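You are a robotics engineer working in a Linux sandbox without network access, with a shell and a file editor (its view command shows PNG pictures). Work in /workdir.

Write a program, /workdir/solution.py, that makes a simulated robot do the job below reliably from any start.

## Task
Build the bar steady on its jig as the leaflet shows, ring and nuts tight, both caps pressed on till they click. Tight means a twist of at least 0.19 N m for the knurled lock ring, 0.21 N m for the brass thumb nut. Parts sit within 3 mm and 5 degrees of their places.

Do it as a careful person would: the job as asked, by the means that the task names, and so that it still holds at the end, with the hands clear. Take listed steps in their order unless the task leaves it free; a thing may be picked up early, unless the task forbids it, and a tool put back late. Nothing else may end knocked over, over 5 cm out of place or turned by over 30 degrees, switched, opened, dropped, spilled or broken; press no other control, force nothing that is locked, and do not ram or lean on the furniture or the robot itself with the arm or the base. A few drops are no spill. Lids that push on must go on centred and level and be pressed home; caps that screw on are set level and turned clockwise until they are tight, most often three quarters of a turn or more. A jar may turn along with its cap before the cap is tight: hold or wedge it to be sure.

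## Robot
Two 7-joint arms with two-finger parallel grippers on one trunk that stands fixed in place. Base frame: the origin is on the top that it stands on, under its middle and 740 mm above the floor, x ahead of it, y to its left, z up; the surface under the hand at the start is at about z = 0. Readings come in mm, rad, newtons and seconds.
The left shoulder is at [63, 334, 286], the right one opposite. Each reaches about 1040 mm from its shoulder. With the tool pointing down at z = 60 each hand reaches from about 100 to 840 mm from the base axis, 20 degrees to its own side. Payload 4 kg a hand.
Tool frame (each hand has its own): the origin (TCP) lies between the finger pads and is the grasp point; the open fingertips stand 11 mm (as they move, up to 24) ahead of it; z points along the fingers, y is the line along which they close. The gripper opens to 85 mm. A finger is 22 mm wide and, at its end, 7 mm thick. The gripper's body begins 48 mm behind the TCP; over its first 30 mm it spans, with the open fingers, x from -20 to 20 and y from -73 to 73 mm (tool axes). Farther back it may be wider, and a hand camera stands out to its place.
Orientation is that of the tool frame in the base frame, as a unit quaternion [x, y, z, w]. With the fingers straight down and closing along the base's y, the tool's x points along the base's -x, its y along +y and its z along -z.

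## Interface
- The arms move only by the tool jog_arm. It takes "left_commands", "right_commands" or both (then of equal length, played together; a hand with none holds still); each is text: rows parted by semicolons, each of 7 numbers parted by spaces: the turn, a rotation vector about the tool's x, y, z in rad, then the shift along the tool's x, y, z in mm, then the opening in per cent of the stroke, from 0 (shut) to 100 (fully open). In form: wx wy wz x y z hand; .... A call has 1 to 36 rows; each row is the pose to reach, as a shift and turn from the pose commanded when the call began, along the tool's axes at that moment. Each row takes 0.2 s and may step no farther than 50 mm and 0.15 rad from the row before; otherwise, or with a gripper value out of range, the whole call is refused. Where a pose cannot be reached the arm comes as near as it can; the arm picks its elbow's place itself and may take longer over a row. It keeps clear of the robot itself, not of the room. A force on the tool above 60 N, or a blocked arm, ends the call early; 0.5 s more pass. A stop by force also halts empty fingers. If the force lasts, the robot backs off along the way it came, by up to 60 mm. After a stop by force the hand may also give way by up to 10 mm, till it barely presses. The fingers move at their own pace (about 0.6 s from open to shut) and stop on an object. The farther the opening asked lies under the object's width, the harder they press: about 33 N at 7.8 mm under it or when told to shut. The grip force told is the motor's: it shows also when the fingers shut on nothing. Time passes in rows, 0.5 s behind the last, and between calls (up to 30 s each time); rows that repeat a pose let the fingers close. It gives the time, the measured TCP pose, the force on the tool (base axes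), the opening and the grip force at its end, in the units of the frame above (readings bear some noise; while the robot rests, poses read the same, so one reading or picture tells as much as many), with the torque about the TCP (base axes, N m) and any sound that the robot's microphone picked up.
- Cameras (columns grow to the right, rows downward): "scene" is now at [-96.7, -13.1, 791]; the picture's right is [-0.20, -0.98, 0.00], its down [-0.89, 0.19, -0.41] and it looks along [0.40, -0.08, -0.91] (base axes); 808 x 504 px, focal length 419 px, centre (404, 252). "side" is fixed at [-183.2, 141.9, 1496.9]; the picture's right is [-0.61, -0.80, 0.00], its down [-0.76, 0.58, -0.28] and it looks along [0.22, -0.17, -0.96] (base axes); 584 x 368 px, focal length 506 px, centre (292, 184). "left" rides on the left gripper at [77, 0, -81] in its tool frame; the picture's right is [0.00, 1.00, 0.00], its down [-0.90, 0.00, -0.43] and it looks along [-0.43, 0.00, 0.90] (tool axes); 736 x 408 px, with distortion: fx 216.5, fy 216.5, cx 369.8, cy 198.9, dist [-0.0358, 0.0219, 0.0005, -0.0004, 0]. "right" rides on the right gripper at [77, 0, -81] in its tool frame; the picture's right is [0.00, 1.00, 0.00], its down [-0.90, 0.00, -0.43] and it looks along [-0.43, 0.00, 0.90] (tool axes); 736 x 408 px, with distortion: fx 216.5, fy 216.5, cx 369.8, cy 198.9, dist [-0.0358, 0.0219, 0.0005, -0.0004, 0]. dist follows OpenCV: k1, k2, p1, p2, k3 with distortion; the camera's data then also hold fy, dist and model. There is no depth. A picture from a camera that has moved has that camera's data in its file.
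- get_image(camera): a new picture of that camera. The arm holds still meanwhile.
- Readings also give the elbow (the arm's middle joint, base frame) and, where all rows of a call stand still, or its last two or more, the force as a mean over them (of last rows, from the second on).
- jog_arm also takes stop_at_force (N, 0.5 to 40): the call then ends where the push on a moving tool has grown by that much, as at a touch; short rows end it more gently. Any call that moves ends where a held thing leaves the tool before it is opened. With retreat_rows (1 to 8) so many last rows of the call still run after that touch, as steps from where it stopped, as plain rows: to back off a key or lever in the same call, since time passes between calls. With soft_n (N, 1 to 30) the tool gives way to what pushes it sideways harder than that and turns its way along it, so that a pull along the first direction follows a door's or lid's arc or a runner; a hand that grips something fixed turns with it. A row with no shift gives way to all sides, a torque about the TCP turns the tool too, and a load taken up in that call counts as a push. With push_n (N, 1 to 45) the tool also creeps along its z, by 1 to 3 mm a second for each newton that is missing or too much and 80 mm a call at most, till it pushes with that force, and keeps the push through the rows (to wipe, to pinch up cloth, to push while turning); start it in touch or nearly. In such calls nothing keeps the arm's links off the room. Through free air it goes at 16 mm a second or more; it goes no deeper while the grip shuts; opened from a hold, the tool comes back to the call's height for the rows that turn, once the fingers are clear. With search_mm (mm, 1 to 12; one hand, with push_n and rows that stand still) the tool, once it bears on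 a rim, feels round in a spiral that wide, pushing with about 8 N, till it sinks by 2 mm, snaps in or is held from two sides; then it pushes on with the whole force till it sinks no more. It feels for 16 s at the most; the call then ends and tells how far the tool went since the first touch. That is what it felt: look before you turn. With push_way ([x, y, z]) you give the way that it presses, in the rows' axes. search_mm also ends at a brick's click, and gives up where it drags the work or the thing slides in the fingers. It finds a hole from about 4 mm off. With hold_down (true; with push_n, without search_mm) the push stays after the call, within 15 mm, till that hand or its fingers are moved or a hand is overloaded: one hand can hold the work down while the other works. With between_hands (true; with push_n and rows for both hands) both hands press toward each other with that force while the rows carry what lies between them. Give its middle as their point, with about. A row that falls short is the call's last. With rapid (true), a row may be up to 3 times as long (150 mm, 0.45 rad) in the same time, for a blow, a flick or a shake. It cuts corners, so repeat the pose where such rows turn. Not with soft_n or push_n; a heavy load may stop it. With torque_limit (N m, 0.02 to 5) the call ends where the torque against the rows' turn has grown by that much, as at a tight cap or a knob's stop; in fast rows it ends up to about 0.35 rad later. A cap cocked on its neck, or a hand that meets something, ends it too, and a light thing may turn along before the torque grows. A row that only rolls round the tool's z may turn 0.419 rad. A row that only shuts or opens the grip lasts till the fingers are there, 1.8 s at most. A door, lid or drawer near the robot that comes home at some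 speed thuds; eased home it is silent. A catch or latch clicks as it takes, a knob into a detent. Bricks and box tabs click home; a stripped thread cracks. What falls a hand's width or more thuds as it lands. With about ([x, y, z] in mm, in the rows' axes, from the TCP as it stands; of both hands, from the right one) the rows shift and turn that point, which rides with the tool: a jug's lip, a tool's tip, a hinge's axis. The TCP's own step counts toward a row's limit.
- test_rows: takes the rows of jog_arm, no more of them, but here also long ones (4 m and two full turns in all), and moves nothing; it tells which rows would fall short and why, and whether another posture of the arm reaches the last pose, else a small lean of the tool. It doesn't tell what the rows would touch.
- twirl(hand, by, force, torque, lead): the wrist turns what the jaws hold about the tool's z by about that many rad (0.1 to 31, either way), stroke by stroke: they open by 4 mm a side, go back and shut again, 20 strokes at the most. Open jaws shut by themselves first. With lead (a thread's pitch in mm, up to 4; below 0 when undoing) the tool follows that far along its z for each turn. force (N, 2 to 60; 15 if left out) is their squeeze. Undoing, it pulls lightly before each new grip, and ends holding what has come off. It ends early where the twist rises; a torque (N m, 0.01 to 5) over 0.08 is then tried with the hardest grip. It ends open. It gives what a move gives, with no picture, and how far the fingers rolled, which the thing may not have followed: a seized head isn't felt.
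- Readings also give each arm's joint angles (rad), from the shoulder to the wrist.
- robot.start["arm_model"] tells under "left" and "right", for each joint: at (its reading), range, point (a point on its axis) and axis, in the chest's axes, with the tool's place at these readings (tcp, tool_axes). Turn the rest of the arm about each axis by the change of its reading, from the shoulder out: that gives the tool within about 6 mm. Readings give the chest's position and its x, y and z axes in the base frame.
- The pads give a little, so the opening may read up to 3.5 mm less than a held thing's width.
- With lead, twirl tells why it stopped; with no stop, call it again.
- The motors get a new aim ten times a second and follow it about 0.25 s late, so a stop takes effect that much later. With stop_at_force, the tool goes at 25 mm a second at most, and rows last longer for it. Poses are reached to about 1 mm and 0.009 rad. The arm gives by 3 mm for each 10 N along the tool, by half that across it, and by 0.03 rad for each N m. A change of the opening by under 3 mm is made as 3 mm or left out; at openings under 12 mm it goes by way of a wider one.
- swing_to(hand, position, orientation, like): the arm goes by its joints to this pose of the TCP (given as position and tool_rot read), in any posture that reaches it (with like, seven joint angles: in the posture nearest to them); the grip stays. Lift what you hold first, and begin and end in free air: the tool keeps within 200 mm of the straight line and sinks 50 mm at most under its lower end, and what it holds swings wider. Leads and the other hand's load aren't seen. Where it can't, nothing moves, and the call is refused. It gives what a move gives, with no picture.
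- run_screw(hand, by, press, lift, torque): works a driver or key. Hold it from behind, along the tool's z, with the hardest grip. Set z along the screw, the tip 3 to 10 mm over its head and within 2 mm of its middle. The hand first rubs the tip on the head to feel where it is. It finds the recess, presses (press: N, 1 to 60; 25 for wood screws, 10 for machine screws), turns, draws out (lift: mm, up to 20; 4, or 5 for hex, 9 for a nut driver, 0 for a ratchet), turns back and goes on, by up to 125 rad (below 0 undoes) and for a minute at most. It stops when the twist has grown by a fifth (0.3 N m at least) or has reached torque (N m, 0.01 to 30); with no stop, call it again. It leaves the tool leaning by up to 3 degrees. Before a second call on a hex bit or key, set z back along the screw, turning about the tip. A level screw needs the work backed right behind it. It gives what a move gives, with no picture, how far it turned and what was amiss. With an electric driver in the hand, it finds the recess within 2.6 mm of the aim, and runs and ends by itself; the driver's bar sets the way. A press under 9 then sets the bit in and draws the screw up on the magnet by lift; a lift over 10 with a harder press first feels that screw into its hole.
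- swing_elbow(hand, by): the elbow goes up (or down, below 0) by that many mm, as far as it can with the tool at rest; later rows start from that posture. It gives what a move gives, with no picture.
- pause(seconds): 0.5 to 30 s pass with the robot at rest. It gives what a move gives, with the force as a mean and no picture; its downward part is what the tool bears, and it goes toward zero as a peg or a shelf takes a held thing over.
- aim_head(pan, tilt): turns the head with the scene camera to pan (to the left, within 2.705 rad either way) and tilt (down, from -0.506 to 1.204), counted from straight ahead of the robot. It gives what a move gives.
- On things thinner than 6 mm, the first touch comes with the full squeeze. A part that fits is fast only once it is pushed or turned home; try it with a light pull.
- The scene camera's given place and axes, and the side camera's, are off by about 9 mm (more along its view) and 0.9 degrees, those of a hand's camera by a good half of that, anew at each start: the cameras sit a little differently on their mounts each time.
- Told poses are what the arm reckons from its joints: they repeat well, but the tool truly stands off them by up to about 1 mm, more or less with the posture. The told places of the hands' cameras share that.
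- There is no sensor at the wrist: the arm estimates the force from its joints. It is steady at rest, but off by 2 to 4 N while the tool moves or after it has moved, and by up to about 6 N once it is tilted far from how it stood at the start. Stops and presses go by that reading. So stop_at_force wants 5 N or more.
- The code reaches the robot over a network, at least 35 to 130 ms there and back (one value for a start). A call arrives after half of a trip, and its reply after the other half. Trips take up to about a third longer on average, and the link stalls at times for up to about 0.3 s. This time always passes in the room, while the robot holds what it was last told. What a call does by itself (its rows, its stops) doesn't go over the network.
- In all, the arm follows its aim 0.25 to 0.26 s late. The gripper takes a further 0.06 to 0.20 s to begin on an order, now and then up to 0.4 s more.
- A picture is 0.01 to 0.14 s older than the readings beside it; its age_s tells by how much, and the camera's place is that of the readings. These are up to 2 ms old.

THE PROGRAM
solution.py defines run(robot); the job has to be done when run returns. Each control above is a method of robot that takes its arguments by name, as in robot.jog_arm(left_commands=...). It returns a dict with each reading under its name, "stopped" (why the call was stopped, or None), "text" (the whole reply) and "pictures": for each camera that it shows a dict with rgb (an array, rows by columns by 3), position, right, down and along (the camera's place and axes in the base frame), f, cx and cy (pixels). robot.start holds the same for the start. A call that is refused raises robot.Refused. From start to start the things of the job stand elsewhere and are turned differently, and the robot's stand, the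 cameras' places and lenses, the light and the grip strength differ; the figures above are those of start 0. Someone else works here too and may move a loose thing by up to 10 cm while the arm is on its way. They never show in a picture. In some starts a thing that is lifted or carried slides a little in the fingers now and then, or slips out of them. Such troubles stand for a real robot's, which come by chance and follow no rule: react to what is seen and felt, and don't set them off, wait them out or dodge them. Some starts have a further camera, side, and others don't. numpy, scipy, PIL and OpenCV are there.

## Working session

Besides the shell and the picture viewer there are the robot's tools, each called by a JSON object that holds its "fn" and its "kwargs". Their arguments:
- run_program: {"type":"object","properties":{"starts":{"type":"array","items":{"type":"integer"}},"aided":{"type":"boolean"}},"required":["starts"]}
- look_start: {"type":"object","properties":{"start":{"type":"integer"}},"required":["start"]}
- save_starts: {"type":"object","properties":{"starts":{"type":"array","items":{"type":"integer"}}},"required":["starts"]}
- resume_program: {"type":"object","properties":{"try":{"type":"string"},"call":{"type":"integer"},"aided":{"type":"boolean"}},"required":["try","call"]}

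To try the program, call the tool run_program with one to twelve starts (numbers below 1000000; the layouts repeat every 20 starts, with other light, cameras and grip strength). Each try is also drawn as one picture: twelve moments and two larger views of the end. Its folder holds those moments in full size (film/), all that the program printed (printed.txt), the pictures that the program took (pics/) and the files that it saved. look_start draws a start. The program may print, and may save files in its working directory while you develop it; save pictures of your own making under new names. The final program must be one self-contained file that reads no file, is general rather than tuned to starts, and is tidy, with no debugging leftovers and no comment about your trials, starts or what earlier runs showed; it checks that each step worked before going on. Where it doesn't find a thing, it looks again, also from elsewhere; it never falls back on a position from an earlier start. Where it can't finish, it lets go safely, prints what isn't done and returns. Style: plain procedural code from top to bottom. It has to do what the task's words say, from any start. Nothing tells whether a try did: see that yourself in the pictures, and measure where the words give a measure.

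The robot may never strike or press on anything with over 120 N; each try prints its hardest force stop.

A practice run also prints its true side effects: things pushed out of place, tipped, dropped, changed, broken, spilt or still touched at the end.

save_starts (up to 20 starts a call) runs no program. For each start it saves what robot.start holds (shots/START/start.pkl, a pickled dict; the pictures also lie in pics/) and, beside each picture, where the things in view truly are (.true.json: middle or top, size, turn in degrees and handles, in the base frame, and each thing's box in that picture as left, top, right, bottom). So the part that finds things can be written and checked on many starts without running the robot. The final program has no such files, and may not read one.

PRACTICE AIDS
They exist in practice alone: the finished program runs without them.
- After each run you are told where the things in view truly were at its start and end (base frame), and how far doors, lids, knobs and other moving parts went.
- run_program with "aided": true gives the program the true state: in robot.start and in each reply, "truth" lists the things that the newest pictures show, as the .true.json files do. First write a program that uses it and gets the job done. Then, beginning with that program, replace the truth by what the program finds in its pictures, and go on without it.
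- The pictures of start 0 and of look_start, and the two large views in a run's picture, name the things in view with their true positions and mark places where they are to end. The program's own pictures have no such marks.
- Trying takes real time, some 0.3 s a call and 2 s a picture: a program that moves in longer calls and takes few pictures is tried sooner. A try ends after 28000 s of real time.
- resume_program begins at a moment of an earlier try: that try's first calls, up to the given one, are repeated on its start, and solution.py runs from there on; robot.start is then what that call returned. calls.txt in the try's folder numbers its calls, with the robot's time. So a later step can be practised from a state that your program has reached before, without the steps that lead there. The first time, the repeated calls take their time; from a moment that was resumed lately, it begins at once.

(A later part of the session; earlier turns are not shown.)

```bash
cd /workdir; cat src/p3_parts.py
```

```text
# ---------------------------------------------------------------- the parts
# A part's frame has its origin under its middle. The housing's x leads away from the grease lug.

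def drum(radius, high):
    """Balls that fill a round part."""
    size = min(radius, high / 2, 12) + 1
    count = int(7 * (radius + 1 - size) / size) + 1
    places = np.vstack([ring_points(radius + 1 - size, z, count) for z in np.unique([size - 1, high + 1 - size])])
    return with_radius(places, size)


def slab(radius, foot, top, start=0.0, end=0.0, heading=0.0):
    """The lower and the upper rim of a drum, or of a bar whose round ends lie at x = start and x = end."""
    rim = ring_points(radius, 0, 20) @ about_z(9).T
    rim[:, 0] += np.where(rim[:, 0] > 0, end, start)
    return (rim + [[foot * UP], [top * UP]]) @ about_z(heading).T


def halo(radius, high):
    """Points just round the picture of a round part whose x leads toward the camera."""
    points = ring_points(radius, 0, 16)
    return points + high * UP * (points[:, :1] < 0)


def rims(foot, high, *radii):
    """The edges of a round part: the circles on its top, and the foot of its outer wall."""
    return [arc(radius, high, high) for radius in radii] + [arc(radii[0], np.nan, foot)]


def kind_of_part(width, high, hold, colour, finish, body, stencil, outline, share,
                 holes=(), balls=None, period=0, boss=0, either_way=False):
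    """`hold` is the fingertips' height on the part and `share` how much of its outline shows as edges. `period` is
    the turn after which it looks the same (0: any), `boss` the height of its narrower lower end."""
    return SimpleNamespace(
        width=width, high=high, hold=hold, colour=colour, finish=np.array(finish), body=np.array(body),
        holes=np.reshape(holes, (-1, 2, 20, 3)), stencil=stencil, outline=np.vstack(outline), share=share,
        balls=drum(width / 2, high) if balls is None else balls, period=period, boss=boss, either_way=either_way,
        size=np.linalg.norm(np.array(body) - high / 2 * UP, axis=-1).max())


# How much a pixel counts with and without the part's colour, on its wall, its face and the wall of its hole.
PLAIN = [(1, -0.7), (1, -1), (1, -0.3)]
SHINY = [(0.6, -0.2), (1, -0.8), (0.3, 0)]
SEALED = [(0, 0), (1, -1), (0, 0)]

HOLES = grid([-40.6, -13.5, 13.5, 40.6], [0], [8])
ARM_EDGES = np.vstack([side((34, -13.3), (68, -13.3), 9.5, 9.5, 8), side((68, 13.3), (34, 13.3), 9.5, 9.5, 8),
                       arc(13.3, 9.5, 9.5, 70, 0, -90, 90)])
KINDS = {
    "sleeve": kind_of_part(
        width=25, high=70, hold=45, colour="bronze", finish=SHINY,
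        body=[slab(16, 0, 4), slab(12.5, 4, 70)], holes=[slab(10, 0, 70)], balls=chain((0, 0, 10), (0, 0, 60), 15, 5),
        stencil=[("bronze", grid([11], [-5, 5], [5, 20, 35, 50])), ("dark", ring_points(5, 70, 6)),
                 ("glint", ring_points(11.2, 70)), ("not bench", ring_points(14, 3)),
                 ("bench", np.delete(halo(21, 0), range(5, 12), 0)),
                 ("bench", np.vstack([halo(17.5, 70)[5:12], grid([0], [-17.5, 17.5], [35, 52, 70])]))],
        outline=[arc(12.3, 69.4, 69.4), arc(9.9, 69.4, 69.4), arc(15.9, np.nan, 1.5)], share=0.75),
    "housing": kind_of_part(
        width=58.5, high=50, hold=28, colour="paint", finish=PLAIN, period=360,
        body=[*[slab(13, 0, 10, 0, 70, turn) for turn in ARM_HEADINGS], slab(7.5, 0, 10, -50), slab(29.3, 0, 50)],
        balls=np.vstack([drum(29.3, 50), [-48, 0, 5, 13],
                         *[chain(arm / 2, arm, 14, 4) for arm in three_times(STUD + 2 * UP)]]),
        stencil=[("paint", ring_points(26.5, 50)), ("blue", ring_points(26.5, 30)),
                 ("not bench", three_times(grid([45, 60, 75], [-7, 7], [10]))),
                 ("bench", three_times(grid([58, 72], [-24, 24], [5]))),
                 ("not bench", np.array([[-42, 0, 10], [-50, 0, 16]])),
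                 ("bench", three_times(grid([-45, -55], [0], [10]))[2:]), ("glint", grid([-50], [0], [14, 20]))],
        outline=[arc(29.1, 49.4, 49.4), arc(23.6, 49.4, 49.4), *[turned(ARM_EDGES, turn) for turn in ARM_HEADINGS]],
        share=0.75),
    "bearing": kind_of_part(
        width=47, high=12, hold=5, colour="red", finish=SEALED, either_way=True,
        body=[slab(20.8, 0, 12)], holes=[slab(15.2, 0, 12)],
        stencil=[("red", ring_points(18, 12)), ("not red", ring_points(7, 12, 6)), ("bench", halo(29, 12))],
        outline=rims(0, 11.2, 23.3, 20.7, 15.2, 12.5), share=0.85),
    "spacer": kind_of_part(
        width=47, high=12, hold=5, colour="black", finish=PLAIN, either_way=True,
        body=[slab(23.2, 0, 12)], holes=[slab(18.2, 0, 12)],
        stencil=[("black", ring_points(20.8, 12)), ("bench", grid([0, 6], [-6, 6], [12])), ("bench", halo(28.5, 12))],
        outline=[arc(22.8, 11.8, 0), arc(18.2, 0, 11.8), arc(22.8, np.nan, 11.8), arc(18.2, 11.8, np.nan)], share=0.78),
    "lock ring": kind_of_part(
        width=56, high=18, hold=4, colour="grey", finish=SHINY, boss=6,
        body=[slab(17, 0, 6), slab(28, 6, 18)], holes=[slab(13, 0, 18)],
        stencil=[("steel", ring_points(24, 18)), ("steel", ring_points(17, 18)), ("bench", halo(33, 18))],
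        outline=rims(6, 18, 27.9, 13.4), share=0.85),
    "link": kind_of_part(
        width=25, high=8, hold=0.5, colour="paint", finish=PLAIN, period=180, either_way=True,
        body=[slab(12.5, 0, 8, -40.8, 40.8)], holes=[slab(4.35, 0, 8, x, x) for x in HOLES[:, 0]],
        balls=grid(np.linspace(-47, 47, 11), [-6.5, 6.5], [1.5], [6.5]),
        stencil=[("paint", grid([-27, 0, 27], [0], [8])), ("paint", grid([-45, -20, 20, 45], [-8.5, 8.5], [8])),
                 ("dot", HOLES), ("not blue", grid([-40, -20, 0, 20, 40], [-20, 20], [4])),
                 ("not blue", grid([-62, 62], [-5, 5], [4]))],
        outline=[side((-40, -12.8), (40, -12.8), 7.6, 7.6, 14), side((40, 12.8), (-40, 12.8), 7.6, 7.6, 14),
                 arc(12.6, 7.6, 7.6, 40.8, 0, -90, 90), arc(12.6, 7.6, 7.6, -40.8, 0, 90, 270),
                 *[arc(4.3, 7.6, 7.6, x) for x in HOLES[:, 0]]], share=0.9),
    "nut": kind_of_part(
        width=28, high=16, hold=3, colour="bronze", finish=SHINY, boss=5,
        body=[slab(8.5, 0, 5), slab(14, 5, 16)], holes=[slab(4.2, 0, 16)],
        stencil=[("brass", ring_points(9.5, 16)), ("dot", ring_points(1, 16, 4)), ("bench", halo(19, 16))],
        outline=rims(5, 15.9, 13.8, 4.1), share=0.8),
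    "red cap": kind_of_part(
        width=14, high=15, hold=5, colour="red", finish=PLAIN, body=[slab(7, 0, 15)],
        stencil=[("red", ring_points(3.5, 15, 6)), ("red", ring_points(3.5, 7, 6)), ("bench", halo(12, 15))],
        outline=rims(0, 14, 6.8), share=0.8),
    "yellow cap": kind_of_part(
        width=27, high=20, hold=10, colour="bronze", finish=PLAIN, boss=8, body=[slab(9.8, 0, 8), slab(13.4, 8, 20)],
        stencil=[("yellow", ring_points(9.5, 20)), ("not dot", ring_points(1, 20, 4)), ("bench", halo(18.5, 20))],
        outline=rims(8, 18.9, 13.3), share=0.78),
}


def thing_at(kind, pose, lean=0.0, doubt=0.0, stray=False):
    """A part in the room. Its top has tipped toward its heading by `lean`; a stray one lies as it fell."""
    return SimpleNamespace(kind=kind, pose=np.array(pose, float), lean=lean, doubt=doubt, stray=stray)


def axes_of(thing):
    return about_z(thing.pose[3]) @ about([0, np.radians(thing.lean), 0])


def points_of(thing, points):
    return points @ axes_of(thing).T + thing.pose[:3]


def balls_of(thing):
    balls = KINDS[thing.kind].balls
    return np.column_stack([points_of(thing, balls[:, :3]), balls[:, 3]])


def waist_of(thing):
    """The middle of the part's widest piece."""
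    return points_of(thing, (KINDS[thing.kind].boss + KINDS[thing.kind].high) / 2 * UP)


def foot_of(thing):
    return points_of(thing, KINDS[thing.kind].body)[..., 2].min()


def apart(place, second):
    """The level distance between two places or poses."""
    return np.linalg.norm(place[..., :2] - second[..., :2], axis=-1)


def clouds_of(thing):
    """Clouds of points that outline a part."""
    part = KINDS[thing.kind]
    if thing.kind == "link":
        return [points_of(thing, grid([-55, 55], [-14, 14], [0, 9]))]
    clouds = [np.vstack([ring_points(part.width / 2 + 3, z) for z in (0, part.high + 1)])]
    if thing.kind == "housing":
        clouds += [grid([20, 85], [-15, 15], [0, 14]) @ about_z(heading).T for heading in ARM_HEADINGS]
    return [points_of(thing, cloud) for cloud in clouds]


def all_clouds(things):
    return [cloud for thing in things for cloud in clouds_of(thing)]


def things_balls(but=None):
    """The balls of all that is known to stand on the bench and on the jig."""
    things = [balls_of(thing) for thing in job.loose + job.built if thing is not but]
    return np.vstack([job.rest, balls_at(job.jig, JIG_BALLS), *things])


def overlap(thing, second):
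    return gap_between(balls_of(thing), balls_of(second)) < 0


def forget(thing):
    job.loose = [old for old in job.loose if old is not thing]


# ---------------------------------------------------------------- fitting parts to pictures

PATCH = 110


def evidence_in(view, kind):
    """For each pixel, how far it speaks for and against a part being there. Glare and what may hide it say little."""
    colour = view.layers[KINDS[kind].colour]
    against = (1 - colour) * (1 - 0.7 * view.layers["white"]) * (1 - 0.6 * (view.built | ~view.clear))
    known = view.free & view.clear if KINDS[kind].colour in ("black", "grey") else view.free
    return np.dstack([colour, against]).astype(np.float32) * known[..., None]


def patch_of(view, kind, middle, radius):
    """The evidence for a part in a square of the picture round a place."""
    centre = project(view, middle)
    scale = PATCH / 2 / np.abs(project(view, as_clouds(np.array([[*middle, radius]]))[0]) - centre).max()
    warp = np.column_stack([scale * np.eye(2), PATCH / 2 - scale * centre])
    evidence = cv2.warpAffine(evidence_in(view, kind), warp, (PATCH, PATCH)).reshape(-1, 2)
    return SimpleNamespace(view=view, scale=scale, offset=warp[:, 2], evidence=evidence)


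def silhouettes(patch, kind, origins, axes):
    """Drawings of a part in some attitudes: 1 on its wall, 2 on its face, 3 on the wall of a hole."""
    part = KINDS[kind]
    points = np.einsum("nij,prkj->nprki", axes, np.concatenate([part.body, part.holes])) + origins[:, None, None, None]
    pixels = np.clip(16 * (project(patch.view, points) * patch.scale + patch.offset), -2e4, 2e4).astype(np.int32)
    from_above = ((patch.view.place - origins) * axes[:, :, 2]).sum(1) > part.high / 2
    drawings = np.zeros((len(origins), PATCH, PATCH), np.uint8)
    for drawing, slabs, near in zip(drawings, pixels, from_above.astype(int)):
        for piece in slabs[:len(part.body)][::2 * near - 1]:
            cv2.fillConvexPoly(drawing, cv2.convexHull(piece.reshape(-1, 2)), 1, shift=4)
            cv2.fillConvexPoly(drawing, piece[near], 2, shift=4)
        for hole in slabs[len(part.body):]:
            cv2.fillConvexPoly(drawing, hole[near], 3, shift=4)
            area, through = cv2.intersectConvexConvex(*np.float32(hole))
            if area > 0:
                cv2.fillConvexPoly(drawing, np.int32(through), 0, shift=4)
    return drawings.reshape(len(origins), -1)


def cover(patches, kind, origins, axes):
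    """How well a part in each of some attitudes accounts for its colour in the patches: 1 at best."""
    score = np.zeros(len(origins))
    for patch in patches:
        drawings = silhouettes(patch, kind, origins, axes)
        for label, weights in enumerate(KINDS[kind].finish, 1):
            score += (drawings == label).astype(np.float32) @ (patch.evidence @ np.float32(weights))
    return score / (1 + sum(patch.evidence[:, 0].sum() for patch in patches))


def climb(score, spread, rounds=8):
    """The values within about `spread` of zero that score best, and their score: each round varies the best so far."""
    spread = np.array(spread, float)
    values = job.chance.uniform(-1, 1, (80, len(spread))) * spread * (np.arange(80) > 0)[:, None]
    scores = score(values)
    for k in range(1, rounds + 1):
        best = np.argsort(-scores)[:8]
        varied = np.repeat(values[best], 5, 0) + job.chance.normal(0, 0.5, (40, len(spread))) * spread * 0.02 ** (k / rounds)
        values, scores = np.vstack([values[best], varied]), np.concatenate([scores[best], score(varied)])
    return values[np.argsort(-scores)[:4]].mean(0), scores.max()


def fit_part(view, kind, pose, reach=7):
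    """An upright part fitted near a pose, by its silhouette and then by its edges, and the share of those that show."""
    part = KINDS[kind]
    patch = patch_of(view, kind, pose[:3] + part.high / 2 * UP, part.size + reach + 2)

    def score(tries):
        return cover([patch], kind, pose[:3] + tries * [1, 1, 0], about_z(pose[3] + tries[:, 2]))

    (x, y, turn), _ = climb(score, (reach, reach, 8 * bool(part.period)))
    fits = [fit_pose(view, part.outline, start, (2, 2, 1e-3, 0.3 if part.period else 1e-3), (2, 1.5, 1.5))
            for start in (pose + [x, y, 0, turn], pose)]
    return fits[bool(fits[1][1] > fits[0][1] + 0.15)]


def on_level(view, kind, pose, level):
    """The pose on another level in which a part's top shows at the same place in the picture."""
    sight = pose[:3] + KINDS[kind].high * UP - view.place
    return pose + [*sight * (level - pose[2]) / sight[2], 0]


def find_parts(view, spots):
    """The upright parts that a picture shows on some spots of the bench, the likeliest first."""
    found, kept = [], []
    toward = np.degrees(np.arctan2(*(view.place - spots)[:, 1::-1].T))
    for kind, part in KINDS.items():
        levels = (REST_HIGH, 0.0) if kind == "link" else (0.0,)
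        poses = np.column_stack([spots + np.mean(levels) * UP, toward])
        if part.period:
            sample = [("paint", np.array([8 * UP]))] if kind == "link" else part.stencil[:1]
            poses = poses[likeness(view, sample, poses) > 0.5]
            poses = (poses[:, None] + grid([0], [0], [0], np.arange(0, part.period, 7.5))).reshape(-1, 4)
        scores = likeness(view, part.stencil, poses)
        for _ in range(7):
            if not len(scores) or scores.max() < 0.65:
                break
            pose, score = best_pose(view, part.stencil, poses[[scores.argmax()]], 3, 7.5 * bool(part.period))
            if score > 0.84:
                fits = [fit_part(view, kind, on_level(view, kind, pose, level)) for level in levels]
                fitted, share = max(fits, key=lambda fit: fit[1])
                found.append(thing_at(kind, fitted, doubt=4 * (1 - score) + 2 * max(part.share - share, 0)))
            scores[apart(poses, pose) < 30] = 0
    for thing in sorted(found, key=lambda thing: thing.doubt):
        in_sight = outside_of(view, all_clouds(kept + job.built))[pixels_of(view, waist_of(thing))]
        if thing.doubt < 0.7 and in_sight and not any(overlap(thing, better) for better in kept):
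            kept.append(thing)
    return kept


def level_at(places):
    """The height of the bench or the jig's plate under some places."""
    x, y, _ = np.moveaxis(into_frame(job.jig, places), -1, 0)
    return PLATE_TOP * ((x > PLATE_X[0]) & (x < PLATE_X[1]) & (np.abs(y) < PLATE_Y[1]))


def carve(views, kind, near):
    """The place near another where the most room shows in a part's colour from all views."""
    steps = np.arange(-60, 61, 4)
    cells = grid(near[0] + steps, near[1] + steps, np.arange(2, 111, 4))
    coloured = np.ones(len(cells))
    for view in views:
        pro, con = evidence_in(view, kind)[pixels_of(view, cells)].T
        coloured *= pro + 0.3 * (1 - pro - con)
    coloured *= ramp(apart(cells, near), 150, 0) * ramp(cells[:, 2], 300, 0)
    amount = ndimage.gaussian_filter(coloured.reshape(len(steps), len(steps), -1), KINDS[kind].size / 5, mode="constant")
    core = (np.linalg.norm(cells - cells[amount.argmax()], axis=1) < KINDS[kind].size + 6) * (coloured ** 2 + 1e-9)
    return core @ cells / core.sum()


def fit_anyhow(views, kind, near, toward=None):
    """A part in the attitude that suits some views best, and how well. Its top may be known to lean `toward` a side."""
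    part, middle = KINDS[kind], carve(views, kind, near)
    patches = [patch_of(view, kind, middle, part.size + 12) for view in views]

    def score(middles, axes):
        origins = middles - part.high / 2 * axes[:, :, 2]
        above = origins[:, 2] + (axes[:, 2] @ part.body.reshape(-1, 3).T).min(1) - level_at(middles)
        merit = cover(patches, kind, origins, axes) - 0.02 * np.maximum(-above, 0) - 0.004 * np.clip(above, 0, 8)
        return merit if toward is None else merit + 0.1 * np.minimum(axes[:, :, 2] @ toward, 0)

    def refined(middle, axes, shift, turn):
        values, merit = climb(lambda tries: score(middle + tries[:, :3], about(tries[:, 3:]) @ axes),
                              [shift] * 3 + [turn] * 3, 12)
        return merit, middle + values[:3], about(values[3:]) @ axes

    if part.period:
        starts = about_z(np.arange(0, part.period, 15))
    else:
        headings, leans = np.vstack([grid([0], [0, 180]), grid(np.arange(0, 360, 30), [45, 90, 135])]).T
        starts = about_z(headings) @ about(np.multiply.outer(np.radians(leans), [0, 1, 0]))
    starts = starts[np.argsort(-score(np.tile(middle, (len(starts), 1)), starts))[:4]]
    _, middle, axes = max((refined(middle, axes, 9, 0.4) for axes in starts), key=lambda fit: fit[0])
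    twins = [about_z(turn) for turn in ARM_HEADINGS] if kind == "housing" else [np.eye(3), np.diag([1, -1, -1])]
    merit, middle, axes = max((refined(middle, axes @ twin, 4, 0.2) for twin in twins), key=lambda fit: fit[0])
    return as_thing(kind, middle, axes), merit


def as_thing(kind, middle, axes):
    """A stray part from its middle and its axes; one that is nearly upright or upside down is taken to be so."""
    part = KINDS[kind]
    if part.either_way and axes[2, 2] < 0:
        axes = axes * [1, -1, -1]
    if part.period:
        way = axes[:, 0] * (-1 if kind == "link" and axes[2, 0] > 0 else 1)
        lean = np.degrees(np.arcsin(-way[2])) * (kind == "link")
    else:
        way, lean = axes[:, 2], np.degrees(np.arccos(np.clip(axes[2, 2], -1, 1)))
    lean = 0.0 if lean < (4 if kind == "link" else 12) else 180.0 if lean > 160 else lean
    thing = thing_at(kind, [*middle, np.degrees(np.arctan2(way[1], way[0]))], lean, stray=True)
    thing.pose[:3] -= part.high / 2 * axes_of(thing)[:, 2]
    above = foot_of(thing) - level_at(middle)
    thing.pose[2] -= above * (above < 3)
    return thing


# ---------------------------------------------------------------- holds

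def holds_on(hand, thing, things, headings=None, tilts=(0,), play=PLAY):
    """The ways in which a hand can come to a part and hold it across its axis, the easiest first.

    Tilted fingers are set a little aside, so that they reach far down the part while their lower corner stays clear.
    """
    part, waist = KINDS[thing.kind], waist_of(thing)
    if headings is None:
        headings = thing.pose[3] + np.arange(0, 360, 180 if thing.kind == "link" or 0 < thing.lean < 180 else 15)
    headings, tilts = grid(headings, tilts).T
    axes, slant = pointing_down(headings, tilts), np.sin(np.radians(tilts))[:, None]
    floor = foot_of(thing) - 5 * (thing.kind == "link" and thing.pose[2] > PLATE_TOP + 1)
    if thing.stray and len(job.built) > 1 and apart(waist, job.jig) < 15:
        floor = max(floor, HOUSING_TOP - 1)
    height = np.maximum(waist[2] - 7 if thing.lean else thing.pose[2] + part.hold,
                        floor + 1.5 + (11 - 7 * np.abs(slant)) * np.abs(slant))
    places = waist * [1, 1, 0] + height * UP + 7 * slant * axes[:, :, 0] - fingertip(part.width) * axes[:, :, 2]
    joints, ok = inverse(hand, np.vstack([places, places - BACK * axes[:, :, 2]]), np.vstack([axes, axes]))
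    near, far = np.split(joints, 2)
    ok = np.all(np.split(ok, 2), 0) & (np.abs(near - far).max(1) < 1.0)
    holds = []
    for k in np.flatnonzero(ok):
        gap = clearance(hand, np.linspace(near[k], far[k], 6), hand_balls(part.width + play), things).min()
        tried = sum(hand == by and np.linalg.norm(places[k] - place) < 30 and np.abs(axes[k] - turn).max() < 0.5
                    for by, place, turn in job.failed)
        cost = (abs(tilts[k]) / 10 + (tilts[k] < 0) + 4 * ramp(gap, 20, 0) + 2 * ramp(abs(near[k, 5]), 0.25, 0.05)
                + 0.2 * abs(near[k, 6] - joints_now(hand)[6]) + 2 * ramp(abs(near[k, 6]), 2.4, 3)
                + 3 * ramp(abs(near[k, 0]), 1.6, 2.4) + 8 * tried)
        if gap > 0:
            holds.append(SimpleNamespace(hand=hand, place=places[k], axes=axes[k], heading=headings[k], tilt=tilts[k],
                                         play=play, roll=near[k, 6], cost=cost))
    return sorted(holds, key=lambda hold: hold.cost)


def righting(hold, thing):
    """How a change of the tool's tilt can bring a held part nearest to upright in a way in which it rests.

    Returns the tilt at which to set it down, the lean that it then has, and its heading from the tool's.
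    """
    turn = wrapped(thing.pose[3] - hold.heading) if thing.lean < 180 else 180.0 * (hold.tilt >= 0)
    for lean in (0, 90, 180):
        tilt = hold.tilt + (thing.lean - lean) * (1 if abs(turn) < 90 else -1)
        if TILT_RANGE[0] - 10 <= tilt <= TILT_RANGE[1] + 10:
            return np.clip(tilt, *TILT_RANGE), lean, turn
```

```bash
cd /workdir; cat src/p5_look.py
```

```text
# ---------------------------------------------------------------- looking

BENCH = np.stack(np.meshgrid(np.arange(*BENCH_X, 4), np.arange(*BENCH_Y, 4), 0, indexing="ij"), -1)[:, :, 0]


def roomy(hand, places, axes, margin):
    """Which of some tool poses the hand can take with room to spare."""
    joints, ok = inverse(hand, places, axes)
    return ok & (clearance(hand, joints, hand_balls(STROKE), things_balls()) > margin)


def parking_place(hand):
    """A pose on an arm's own side, as far from the jig and the other arm as the room allows."""
    bearings, radii = np.meshgrid(np.arange(-165, 166, 15), [250, 360])
    places, axes = round_base(hand, bearings.ravel(), radii.reshape(-1, 1), 400), pointing_down(bearings.ravel())
    sectors = ndimage.label(roomy(hand, places, axes, 30).reshape(radii.shape))[0].ravel()
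    if not sectors.any():
        raise Trouble(f"there is no room to put the {hand} arm away")
    bearing = np.degrees(joints_now(hand)[0]) * job.arms[hand].axes[0, 2]
    near = sectors[np.where(sectors > 0, np.abs(bearings.ravel() - bearing), np.inf).argmin()]
    away = sum(np.linalg.norm(places - place, axis=1) for place in (job.jig[:3], job.arms[other(hand)].points[0]))
    best = np.where(sectors == near, away, 0).argmax()
    return places[best], axes[best]


def park(hand):
    if not job.parked[hand]:
        job.parking[hand] = job.parking.get(hand) or parking_place(hand)
        swing(hand, *job.parking[hand])
        job.parked[hand], job.idle[hand] = True, arm_now(hand)


def go(hand, place, axes):
    """Brings a hand to a pose, with the other arm out of its way."""
    park(other(hand))
    job.parked[hand] = False
    swing(hand, place, axes)


def own_hand(hand):
    """Clouds of points that outline the fingers and the palm of a hand."""
    half, tip = width_now(hand) / 2, fingertip(width_now(hand))
    finger = np.vstack([grid([-12, 12], [half - 1, half + 9], [tip + 1, tip - 38]),
                        grid([-14, 14], [half + 18], [tip - 38])])
    knuckle = np.vstack([grid([-15, 15], [half - 1, half + 18], [tip - 34]),
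                         grid([-20, 20], [0, 0.46 * half + 52], [-52])])
    clouds = [finger, knuckle, finger * [1, -1, 1], knuckle * [1, -1, 1], grid([-22, 22], [-45, 45], [-42, -52])]
    return [cloud @ axes_now(hand).T + place_now(hand) for cloud in clouds]


def picture(camera):
    view = view_of(job.robot.get_image(camera=camera)["pictures"][camera], job.fix[camera])
    add_plain_layers(view)
    return without(view, own_hand(camera)) if camera in HANDS else view


def bench_spots():
    return from_frame(job.jig, BENCH.reshape(-1, 3))


def leaflet_cloud():
    layers = [grid(np.linspace(z * np.tan(LEAFLET_LEAN), LEAFLET_DEEP, 6), np.linspace(-1, 1, 9) * LEAFLET_HALF, [z])
              for z in np.linspace(0, LEAFLET_HIGH, 6)]
    return from_frame(on_pose(job.jig, job.leaflet), np.vstack(layers))


def in_colour(view):
    """Adds to a view its colour layers, where the robot and the leaflet leave it clear, where the bench lies open,
    and which spots of the bench it shows."""
    bodies = np.vstack([MAST[:-5]] + [arm_now(hand)[:23] for hand in HANDS]) - [0, 0, 0, 6]
    view.clear = outside_of(view, [leaflet_cloud(), *as_clouds(bodies)])
    plate = ~outside_of(view, [from_frame(job.jig, grid(PLATE_X, PLATE_Y, [0, PLATE_TOP]))]) & view.free
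    view.built = ~outside_of(view, all_clouds(job.built))
    view.open = view.clear & ~plate & ~view.built
    view.range = min(2.7 * view.f, max(1.6 * view.place[2], 260))
    pixel = pixels_of(view, bench_spots() + 8 * UP)
    view.shown = view.open[pixel] & (np.linalg.norm(bench_spots() - view.place, axis=1) < view.range)
    green = view.shown & (view.layers["green"][pixel] > 0.5)
    add_colour_layers(view, np.median(view.rgb[pixel][green] if green.sum() > 50 else view.rgb.reshape(-1, 3), 0),
                      plate & view.clear & ~view.built)
    return view


def look(camera):
    """Takes a picture, and brings what is known of the bench and its loose parts up to date with it."""
    view = in_colour(picture(camera))
    shown, pixel = view.shown.reshape(BENCH.shape[:2]), pixels_of(view, bench_spots() + 8 * UP)
    near = view.open[pixel] & (np.linalg.norm(bench_spots() - view.place, axis=1) < 1.3 * view.range)
    near, taken = near.reshape(shown.shape), (near & (view.layers["not bench"][pixel] > 0.45)).reshape(shown.shape)
    spots = bench_spots()[(ndimage.maximum_filter(near, 7) & ndimage.maximum_filter(taken, 11)).ravel()]
    view.found = find_parts(view, spots[level_at(spots) == 0])

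    def is_outdated(thing):
        in_view = (view.open[pixels_of(view, as_clouds(balls_of(thing)).reshape(-1, 3))].all()
                   and np.linalg.norm(thing.pose[:3] - view.place) < 0.9 * view.range)
        return in_view or any(overlap(thing, new) or (new.kind == thing.kind and apart(new.pose, thing.pose) < 35)
                              for new in view.found)

    job.loose = view.found + [thing for thing in job.loose if not is_outdated(thing)]
    job.bare[shown], job.unseen[ndimage.minimum_filter(shown, 9)] = ~taken[shown], False
    return view


def outlooks(hand, target, count, tilts, distances, margin):
    """Tool poses, as unlike each other as can be, from which a hand's camera sees a place."""
    headings, tilts, distances = grid(np.arange(0, 360, 30), tilts, distances).T
    axes = pointing_down(headings, tilts)
    places = target - 25 * axes[:, :, 0] - distances[:, None] * axes[:, :, 2]
    rolls = inverse(hand, places, axes)[0][:, 6]
    ok = np.flatnonzero(roomy(hand, places, axes, margin) & (np.abs(rolls) < 2.6))
    traits = np.column_stack([axes[:, :2, 1], tilts / 50, distances / 130])
    chosen = list(ok[:1])
    while len(chosen) < min(count, len(ok)):
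        chosen.append(ok[np.linalg.norm(traits[ok, None] - traits[chosen], axis=2).min(1).argmax()])
    return [(hand, places[k], axes[k]) for k in sorted(chosen, key=lambda k: rolls[k])]


def outlooks_on(target, count):
    """Close outlooks on a place from several sides, for the hand that gets the widest round of them."""
    def merit(poses):
        sides = np.array([axes[:, 1] for _, _, axes in poses])
        return sides.var(0).sum() + 0.15 * (not job.parked[poses[0][0]]) if poses else -1

    for tilts, distances in (([-25, -5], [75]), ([-25, -5, 20, 40], [75, 140])):
        poses = max((outlooks(hand, target, count, tilts, distances, 20) for hand in HANDS), key=merit)
        if len(poses) == count:
            break
    return poses


def unexplained(view, kind):
    """A view without the known things that might be taken for a part."""
    alike = [thing for thing in job.built if KINDS[thing.kind].colour == KINDS[kind].colour and thing.kind != "bearing"]
    marks = as_clouds(balls_at(job.jig, JIG_MARKS.get(KINDS[kind].colour, np.zeros((0, 4)))))
    return without(view, [*all_clouds(job.loose + alike), *marks, leaflet_cloud()])


def suspects_in(view, kind, near):
    """The places, the nearest first, where a picture shows about as much of a part's colour as the part has."""
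    spots, size = bench_spots(), KINDS[kind].size
    spots[:, 2] = level_at(spots) + 8
    coloured = evidence_in(unexplained(view, kind), kind)[pixels_of(view, spots)][:, 0] > 0.5
    coloured &= np.linalg.norm(spots - view.place, axis=1) < 1.3 * view.range
    blobs = ndimage.label(ndimage.maximum_filter(coloured.reshape(BENCH.shape[:2]), 3))[0].ravel() * coloured
    areas = 16 * np.bincount(blobs) / size ** 2
    places = [spots[blobs == k].mean(0) for k in np.flatnonzero((areas > 0.25) & (areas < 8)) if k]
    return sorted(places, key=lambda place: apart(place, near))


def examine(kind, place, toward=None):
    """Looks at a place from several sides. Returns the part that lies there, however it lies, or None."""
    views = []
    for hand, tool_place, axes in outlooks_on(place, 3):
        with suppress(Trouble):
            go(hand, tool_place, axes)
            views.append(unexplained(in_colour(picture(hand)), kind))
    thing, merit = fit_anyhow(views, kind, place, toward) if views else (None, 0)
    trace("examine", kind, near=place, pose=thing.pose if thing else 0, lean=thing.lean if thing else 0, merit=merit)
    return thing if merit > 0.3 else None


def next_part(camera, kind, known, near):
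    """Looks for one more part of a kind than those at the places `known`; one that was dropped may lie anyhow."""
    view = look(camera)
    for thing in sorted(view.found, key=lambda thing: apart(thing.pose, near)):
        if thing.kind == kind and all(apart(thing.pose, place) > 20 for place in known):
            return thing
    for place in suspects_in(view, kind, near)[:3] if kind in job.dropped else []:
        if all(apart(place, old) > 25 for old in job.examined):
            job.examined.append(place)
            thing = examine(kind, place)
            if thing:
                job.loose.append(thing)
                return thing


def look_from_above(kind, known, near):
    """Looks the bench over with the scene camera, both arms being out of the way."""
    found = []
    for pan in (-1.0, 1.0, 0.0):
        for hand in HANDS:
            park(hand)
        noted(job.robot.aim_head(pan=pan, tilt=1.15))
        found.append(next_part("scene", kind, known, near))
        if found[-1] and kind in job.dropped:
            break
    return next(filter(None, found), None)


def look_round(kind, place):
    """Looks for a part that was lost at a place: first from close by, then from above."""
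    known, job.examined = [thing.pose for thing in job.loose if thing.kind == kind], []
    for hand, tool_place, axes in outlooks_on(place * [1, 1, 0] + 70 * UP, 2):
        with suppress(Trouble):
            go(hand, tool_place, axes)
            thing = next_part(hand, kind, known, place)
            if thing:
                return thing
    return look_from_above(kind, known, place)


def look_for(kind):
    """Looks from above, and then with the hands wherever the bench has not been seen, till a part of a kind shows."""
    job.unseen, job.examined = np.ones(BENCH.shape[:2], bool), []
    look_from_above(kind, [], job.jig)
    bearings, radii, turns = grid(np.arange(-160, 161, 20), [210, 330, 450, 570], [0, 180]).T
    axes, poses, spots = pointing_down(bearings + turns), [], bench_spots()
    for hand in HANDS:
        places = round_base(hand, bearings, radii[:, None], 230)
        poses += [(hand, places[k], axes[k]) for k in np.flatnonzero(roomy(hand, places, axes, 30))]
    in_sight = np.array([(np.abs((spots - place) @ turn[:, :2] - [30, 0]) < [130, 230]).all(1) for _, place, turn in poses])
    likely = ramp(apart(spots, job.jig), 700, 300) * (room_gap(with_radius(spots + 40 * UP, 0)) > 10)
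    for _ in range(18):
        if any(thing.kind == kind for thing in job.loose):
            return
        best = (in_sight @ (likely * (job.unseen.ravel() + 0.03))).argmax()
        likely[in_sight[best]] *= 0.4
        with suppress(Trouble):
            go(*poses[best])
            next_part(poses[best][0], kind, [], poses[best][1])
    job.dropped.add(kind)
    raise Trouble(f"no {kind} is to be seen", 5)


def find_workplace():
    """Finds the jig and the leaflet with the scene camera."""
    for pan in (None, 0.0, 0.5, -0.5, 1.0, -1.0):
        if pan is not None:
            noted(job.robot.aim_head(pan=pan, tilt=1.1))
        view = picture("scene")
        jig, score = find_jig(view)
        if score > 0.6:
            job.leaflet, job.jig = find_leaflet(view, jig)[0], jig * [1, 1, 0, 1]
            return
    raise Trouble("the jig is not to be seen")


def calibrate():
    """Measures on the jig how each camera sits on its mount, and where the jig stands."""
    fits = []
    for hand in HANDS:
        park(other(hand))
        views, poses = [], []
        for _, place, axes in outlooks(hand, job.jig[:3], 5, [-20, 0, 20], [130, 210], 35):
            with suppress(Trouble):
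                go(hand, place, axes)
                view = picture(hand)
                pose, score = find_jig(view, job.jig)
                if score > 0.5:
                    views.append(view)
                    poses.append(pose)
        if views:
            job.fix[hand], pose, share = fit_camera(views, poses)
            fits.append((len(views) * share, pose))
    if not fits:
        raise Trouble("neither hand's camera gets to see the jig")
    job.jig = max(fits, key=lambda fit: fit[0])[1]
    for hand in HANDS:
        park(hand)
    view = picture("scene")
    pose, score = find_jig(view, job.jig)
    if score > 0.6:
        job.fix["scene"] = fit_camera([view], [pose], job.jig)[0]
```

```bash
cd /workdir; cat src/p6_fetch.py
```

```text
# ---------------------------------------------------------------- fetching
# `job.held` is the part in the fingers, in the tool's frame. `job.low` is a hand that is down among the things,
# with the place that it came from. `job.astray` is the place where a part was last had before a mishap.

def note_hold(hold, thing):
    hand, balls = hold.hand, balls_of(thing)
    tilt, lean, turn = righting(hold, thing)
    balls[:, :3] = (balls[:, :3] - place_now(hand)) @ axes_now(hand)
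    job.held = SimpleNamespace(kind=thing.kind, hand=hand, origin=(thing.pose[:3] - place_now(hand)) @ axes_now(hand),
                               axes=axes_now(hand).T @ axes_of(thing), balls=balls, tilt=tilt, lean=lean, turn=turn)
    job.held.origin[1] = 0
    forget(thing)


def held_pose():
    """The pose of the held part while it is upright."""
    hand = job.held.hand
    return np.array([*place_now(hand) + axes_now(hand) @ job.held.origin, heading_of(axes_now(hand)) + job.held.turn])


def has_hold(hand, kind):
    return -3.5 < width_now(hand) - KINDS[kind].width < 2


def be_sure_of_hold():
    if not has_hold(job.held.hand, job.held.kind):
        raise Trouble(f"the {job.held.kind} slipped out of the fingers")


def let_go(hand, play):
    set_opening(hand, width_now(hand) + play)
    job.held = None


def draw_back(place=None):
    """Takes the hand that is low back to where it came from, or to a place on the way there."""
    hand, came_from = job.low
    for _ in range(3):
        if not move(hand, came_from if place is None else place, axes_now(hand))["stopped"] or job.held:
            break
    if job.held:
        be_sure_of_hold()
    job.low = None


def feel_to(hand, place, axes):
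    """Moves the tool to a place, or until it bears on something; returns how far it stays from the place."""
    left = np.linalg.norm(place - place_now(hand))
    while True:
        stopped = move(hand, place, axes, step=5, stop_at_force=7)["stopped"]
        before, left = left, np.linalg.norm(place - place_now(hand))
        if not stopped or left < 1.5 or before - left < 1.5 or "left the tool" in stopped:
            return left


def shift_in_fingers(view, kind, pose, way, across, least, most):
    """How far along a way from a pose a held part sits, and how well the edges bear that out."""
    outline, turn = KINDS[kind].outline, about_z(pose[3])
    start = sharpest(view, outline, turn, pose[:3] + np.arange(least, most, 0.5)[:, None] * way)
    (along, _), share = fit_outline(outline, lambda trial: [(view, turn, start + trial @ [way, across])],
                                    (0, 0), (2, 1), (2, 1.5))
    return (start - pose[:3]) @ way + along, share


def seen_again(hand, thing):
    """A part as a hand's camera shows it now: found near its place, or else fitted to the edges there."""
    view = look(hand)
    forget(thing)
    alike = [new for new in view.found if new.kind == thing.kind and apart(new.pose, thing.pose) < 40]
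    if alike:
        return min(alike, key=lambda new: apart(new.pose, thing.pose))
    pose, share = fit_part(view, thing.kind, thing.pose)
    new = thing_at(thing.kind, pose, doubt=0.7)
    if share < 0.85 * KINDS[thing.kind].share or any(overlap(new, found) for found in view.found):
        if thing.kind in job.dropped:
            job.loose += filter(None, [examine(thing.kind, waist_of(thing))])
        raise Trouble(f"the {thing.kind} is not where it was seen")
    job.loose.append(new)
    return new


def come_close(hold, thing):
    """Brings a hand before a part and looks at it from there. Returns the hold and the part as now seen."""
    for _ in range(3):
        go(hold.hand, hold.place - BACK * hold.axes[:, 2], hold.axes)
        if thing.stray:
            return hold, thing
        new, period = seen_again(hold.hand, thing), KINDS[thing.kind].period
        turn = wrapped(new.pose[3] - thing.pose[3], period) if period else 0
        holds = holds_on(hold.hand, new, things_balls(new), [hold.heading + turn], [hold.tilt], hold.play)
        if not holds:
            raise Trouble(f"there is no room to take the {thing.kind} from this side")
        if np.linalg.norm(holds[0].place - hold.place) < 15 and abs(turn) < 10:
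            return holds[0], new
        hold, thing = holds[0], new
    raise Trouble(f"the {thing.kind} does not stay where it is seen")


def is_upside_down(hold, thing):
    """Feels whether a part's narrow end is on top."""
    part = KINDS[thing.kind]
    if feel_to(hold.hand, hold.place + (part.high - part.boss + 0.5 - part.hold) * UP, hold.axes) > 1.5:
        return False
    set_opening(hold.hand, 0)
    width = width_now(hold.hand)
    set_opening(hold.hand, part.width + hold.play)
    trace("top", thing.kind, width=width)
    return 0.4 * part.width < width < part.width - 4


def close_on(hold, thing):
    """Feels down to a part and shuts the fingers on it. Returns the part as it sits there, or None if they miss it."""
    hand, kind = hold.hand, thing.kind
    leeway = 8 if thing.stray else 3
    if any(feel_to(hand, hold.place - short * hold.axes[:, 2], hold.axes) > leeway for short in (6, 0)):
        return None
    set_opening(hand, 0)
    if thing.stray or not has_hold(hand, kind):
        return thing if abs(width_now(hand) - KINDS[kind].width) < 3.5 else None
    if hold.tilt:
        return thing
    ahead, across, _ = about_z(hold.heading).T
    pose = thing.pose + [*across * (across @ (place_now(hand) - thing.pose[:3])), 0]
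    shift, share = shift_in_fingers(picture(hand), kind, pose, ahead, across, -8, 8)
    trace("grip", kind, shift=shift, share=share)
    return thing_at(kind, pose + [*shift * ahead, 0]) if abs(shift) < 3.5 else None


def pick_up(hold, thing):
    hand, kind, part = hold.hand, thing.kind, KINDS[thing.kind]
    job.failed.append((hand, hold.place, hold.axes))
    hold, thing = come_close(hold, thing)
    set_opening(hand, part.width + hold.play)
    if not can_move(hand, hold.place, hold.axes):
        raise Trouble(f"the {hand} hand does not reach the {kind}")
    back = -hold.axes[:, 2]
    move(hand, hold.place + 75 * back, hold.axes)
    job.low = hand, hold.place + BACK * back
    if kind in job.dropped and part.boss and not (hold.tilt or thing.lean) and is_upside_down(hold, thing):
        thing.pose[2], thing.lean, thing.stray = thing.pose[2] + part.high, 180.0, True
        raise Trouble(f"the {kind} lies upside down")
    gripped = close_on(hold, thing)
    if gripped is None:
        set_opening(hand, part.width + hold.play)
        draw_back()
        if thing.stray:
            forget(thing)
            job.astray = waist_of(thing)
        else:
            look(hand)
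        raise Trouble(f"the fingers did not close on the middle of the {kind}")
    job.failed.pop()
    forget(thing)
    note_hold(hold, gripped)
    if kind == "link" and thing.pose[2] == REST_HIGH:
        job.rest = np.vstack([job.rest, balls_of(thing) - [0, 0, 8, 0]])
    draw_back(with_room(hand, hold.place + min(LIFT / back[2], BACK) * back, job.low[1], hold.axes))


def ways_to_take(thing, hands=HANDS, tilts=TILTS):
    """The holds on a part, with the fingers opened less where it is hemmed in."""
    for play in (PLAY, PLAY / 2):
        holds = [hold for hand in hands for hold in holds_on(hand, thing, things_balls(thing), tilts=tilts, play=play)]
        if holds:
            break
    return holds


def free_spot(takers):
    """Where on the bare bench the held part can be set down: the part as it will lie, and the hold there.

    One of `takers` has to be able to take it from above there, or some hand to bring it nearer to upright.
    """
    held, part, things = job.held, KINDS[job.held.kind], things_balls()
    room = 4 * ndimage.distance_transform_edt(np.pad(ndimage.median_filter(job.bare, 3), 1))[1:-1, 1:-1]
    spots, rooms = from_frame(job.jig, BENCH[::6, ::6].reshape(-1, 3)), room[::6, ::6].ravel()
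    reach = np.max([np.abs(apart(spots, job.arms[hand].points[0]) - 460) for hand in (held.hand, takers[0])], 0)
    merit = (np.minimum(rooms - part.size, 70) - 0.4 * np.maximum(reach - 120, 0)
             - 0.03 * apart(spots, job.jig) - 0.05 * apart(spots, place_now(held.hand)))

    def has_room(thing):
        balls = balls_of(thing)
        cells = np.clip((into_frame(job.jig, balls[:, :3]) - BENCH[0, 0])[:, :2] / 4, 0, np.array(room.shape) - 1)
        return (room[tuple(cells.astype(int).T)] > balls[:, 3] + 12).all() and gap_between(balls, things) > 15

    def is_handy(thing):
        if thing.lean:
            return any(righting(hold, thing)[1] < thing.lean for hold in ways_to_take(thing))
        return any(holds_on(hand, thing, things) for hand in takers)

    spots = spots[[k for k in np.argsort(-merit) if rooms[k] > part.width / 2 + 20]]
    for _ in range(80):
        if not len(spots):
            break
        standing = thing_at(held.kind, [*spots[0], 0])
        for hold in holds_on(held.hand, standing, things, np.arange(0, 360, 30), [held.tilt]):
            thing = thing_at(held.kind, [*spots[0], hold.heading + held.turn], held.lean, stray=bool(held.lean))
            thing.pose[:3] += spots[0] - [*waist_of(thing)[:2], foot_of(thing)]
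            if has_room(thing) and is_handy(thing):
                return thing, hold
        spots = spots[apart(spots, spots[0]) > 30]
    raise Trouble(f"there is no free spot for the {held.kind}")


def set_down(takers):
    """Sets the held part on a free spot of the bench, as upright as the wrist can turn it."""
    held, hand, part = job.held, job.held.hand, KINDS[job.held.kind]
    thing, hold = free_spot(takers)
    body, waist = ((points @ held.axes.T + held.origin) @ hold.axes.T
                   for points in (part.body, (part.boss + part.high) / 2 * UP))
    place, back = (waist_of(thing) - waist) * [1, 1, 0] - body[..., 2].min() * UP, -hold.axes[:, 2]
    go(hand, with_room(hand, place + min(LIFT / back[2], BACK) * back, place + BACK * back, hold.axes), hold.axes)
    job.low = hand, place + BACK * back
    move(hand, place + 25 * UP, hold.axes)
    be_sure_of_hold()
    feel_to(hand, place - 5 * UP, hold.axes)
    let_go(hand, PLAY)
    draw_back()
    if thing.lean:
        job.astray = waist_of(thing)
        thing = examine(thing.kind, waist_of(thing), axes_of(thing)[:, 2])
        if not thing:
            raise Trouble(f"the {held.kind} did not stay where it was laid")
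    job.loose, job.astray = job.loose + [thing], None


def fetch(kind, seat, placings):
    """Ends with a part of a kind held from above, in a way that suits one of the holds `placings` at its seat.

    A part that can't be taken so where it lies is first carried to a free spot, and stood up by quarter turns.
    """
    period, takers = KINDS[kind].period, list(dict.fromkeys(hold.hand for hold in placings))

    def cost(hold, thing):
        if thing.stray:
            tilt, lean, _ = righting(hold, thing)
            return hold.cost + lean / 6 + abs(tilt) / 15 - 100, False
        suits = [placing.cost for placing in placings if placing.hand == hold.hand and not hold.tilt
                 and (period < 360 or abs(wrapped(placing.heading - seat[3] - hold.heading + thing.pose[3])) < 5)]
        return hold.cost + 2 * thing.doubt + min(suits + [placings[0].cost + 6]), bool(suits)

    for _ in range(6):
        if not any(thing.kind == kind for thing in job.loose):
            look_for(kind)
        options = [(*cost(hold, thing), hold, thing) for thing in job.loose if thing.kind == kind
                   for hold in ways_to_take(thing)]
        if not options:
            job.loose = [thing for thing in job.loose if thing.kind != kind]
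            raise Trouble(f"neither hand can take the {kind} where it lies", 3)
        _, suits, hold, thing = min(options, key=lambda option: option[0])
        pick_up(hold, thing)
        if suits:
            return
        set_down(takers)
    raise Trouble(f"no hand gets a hold on the {kind} that suits its place", 3)
```

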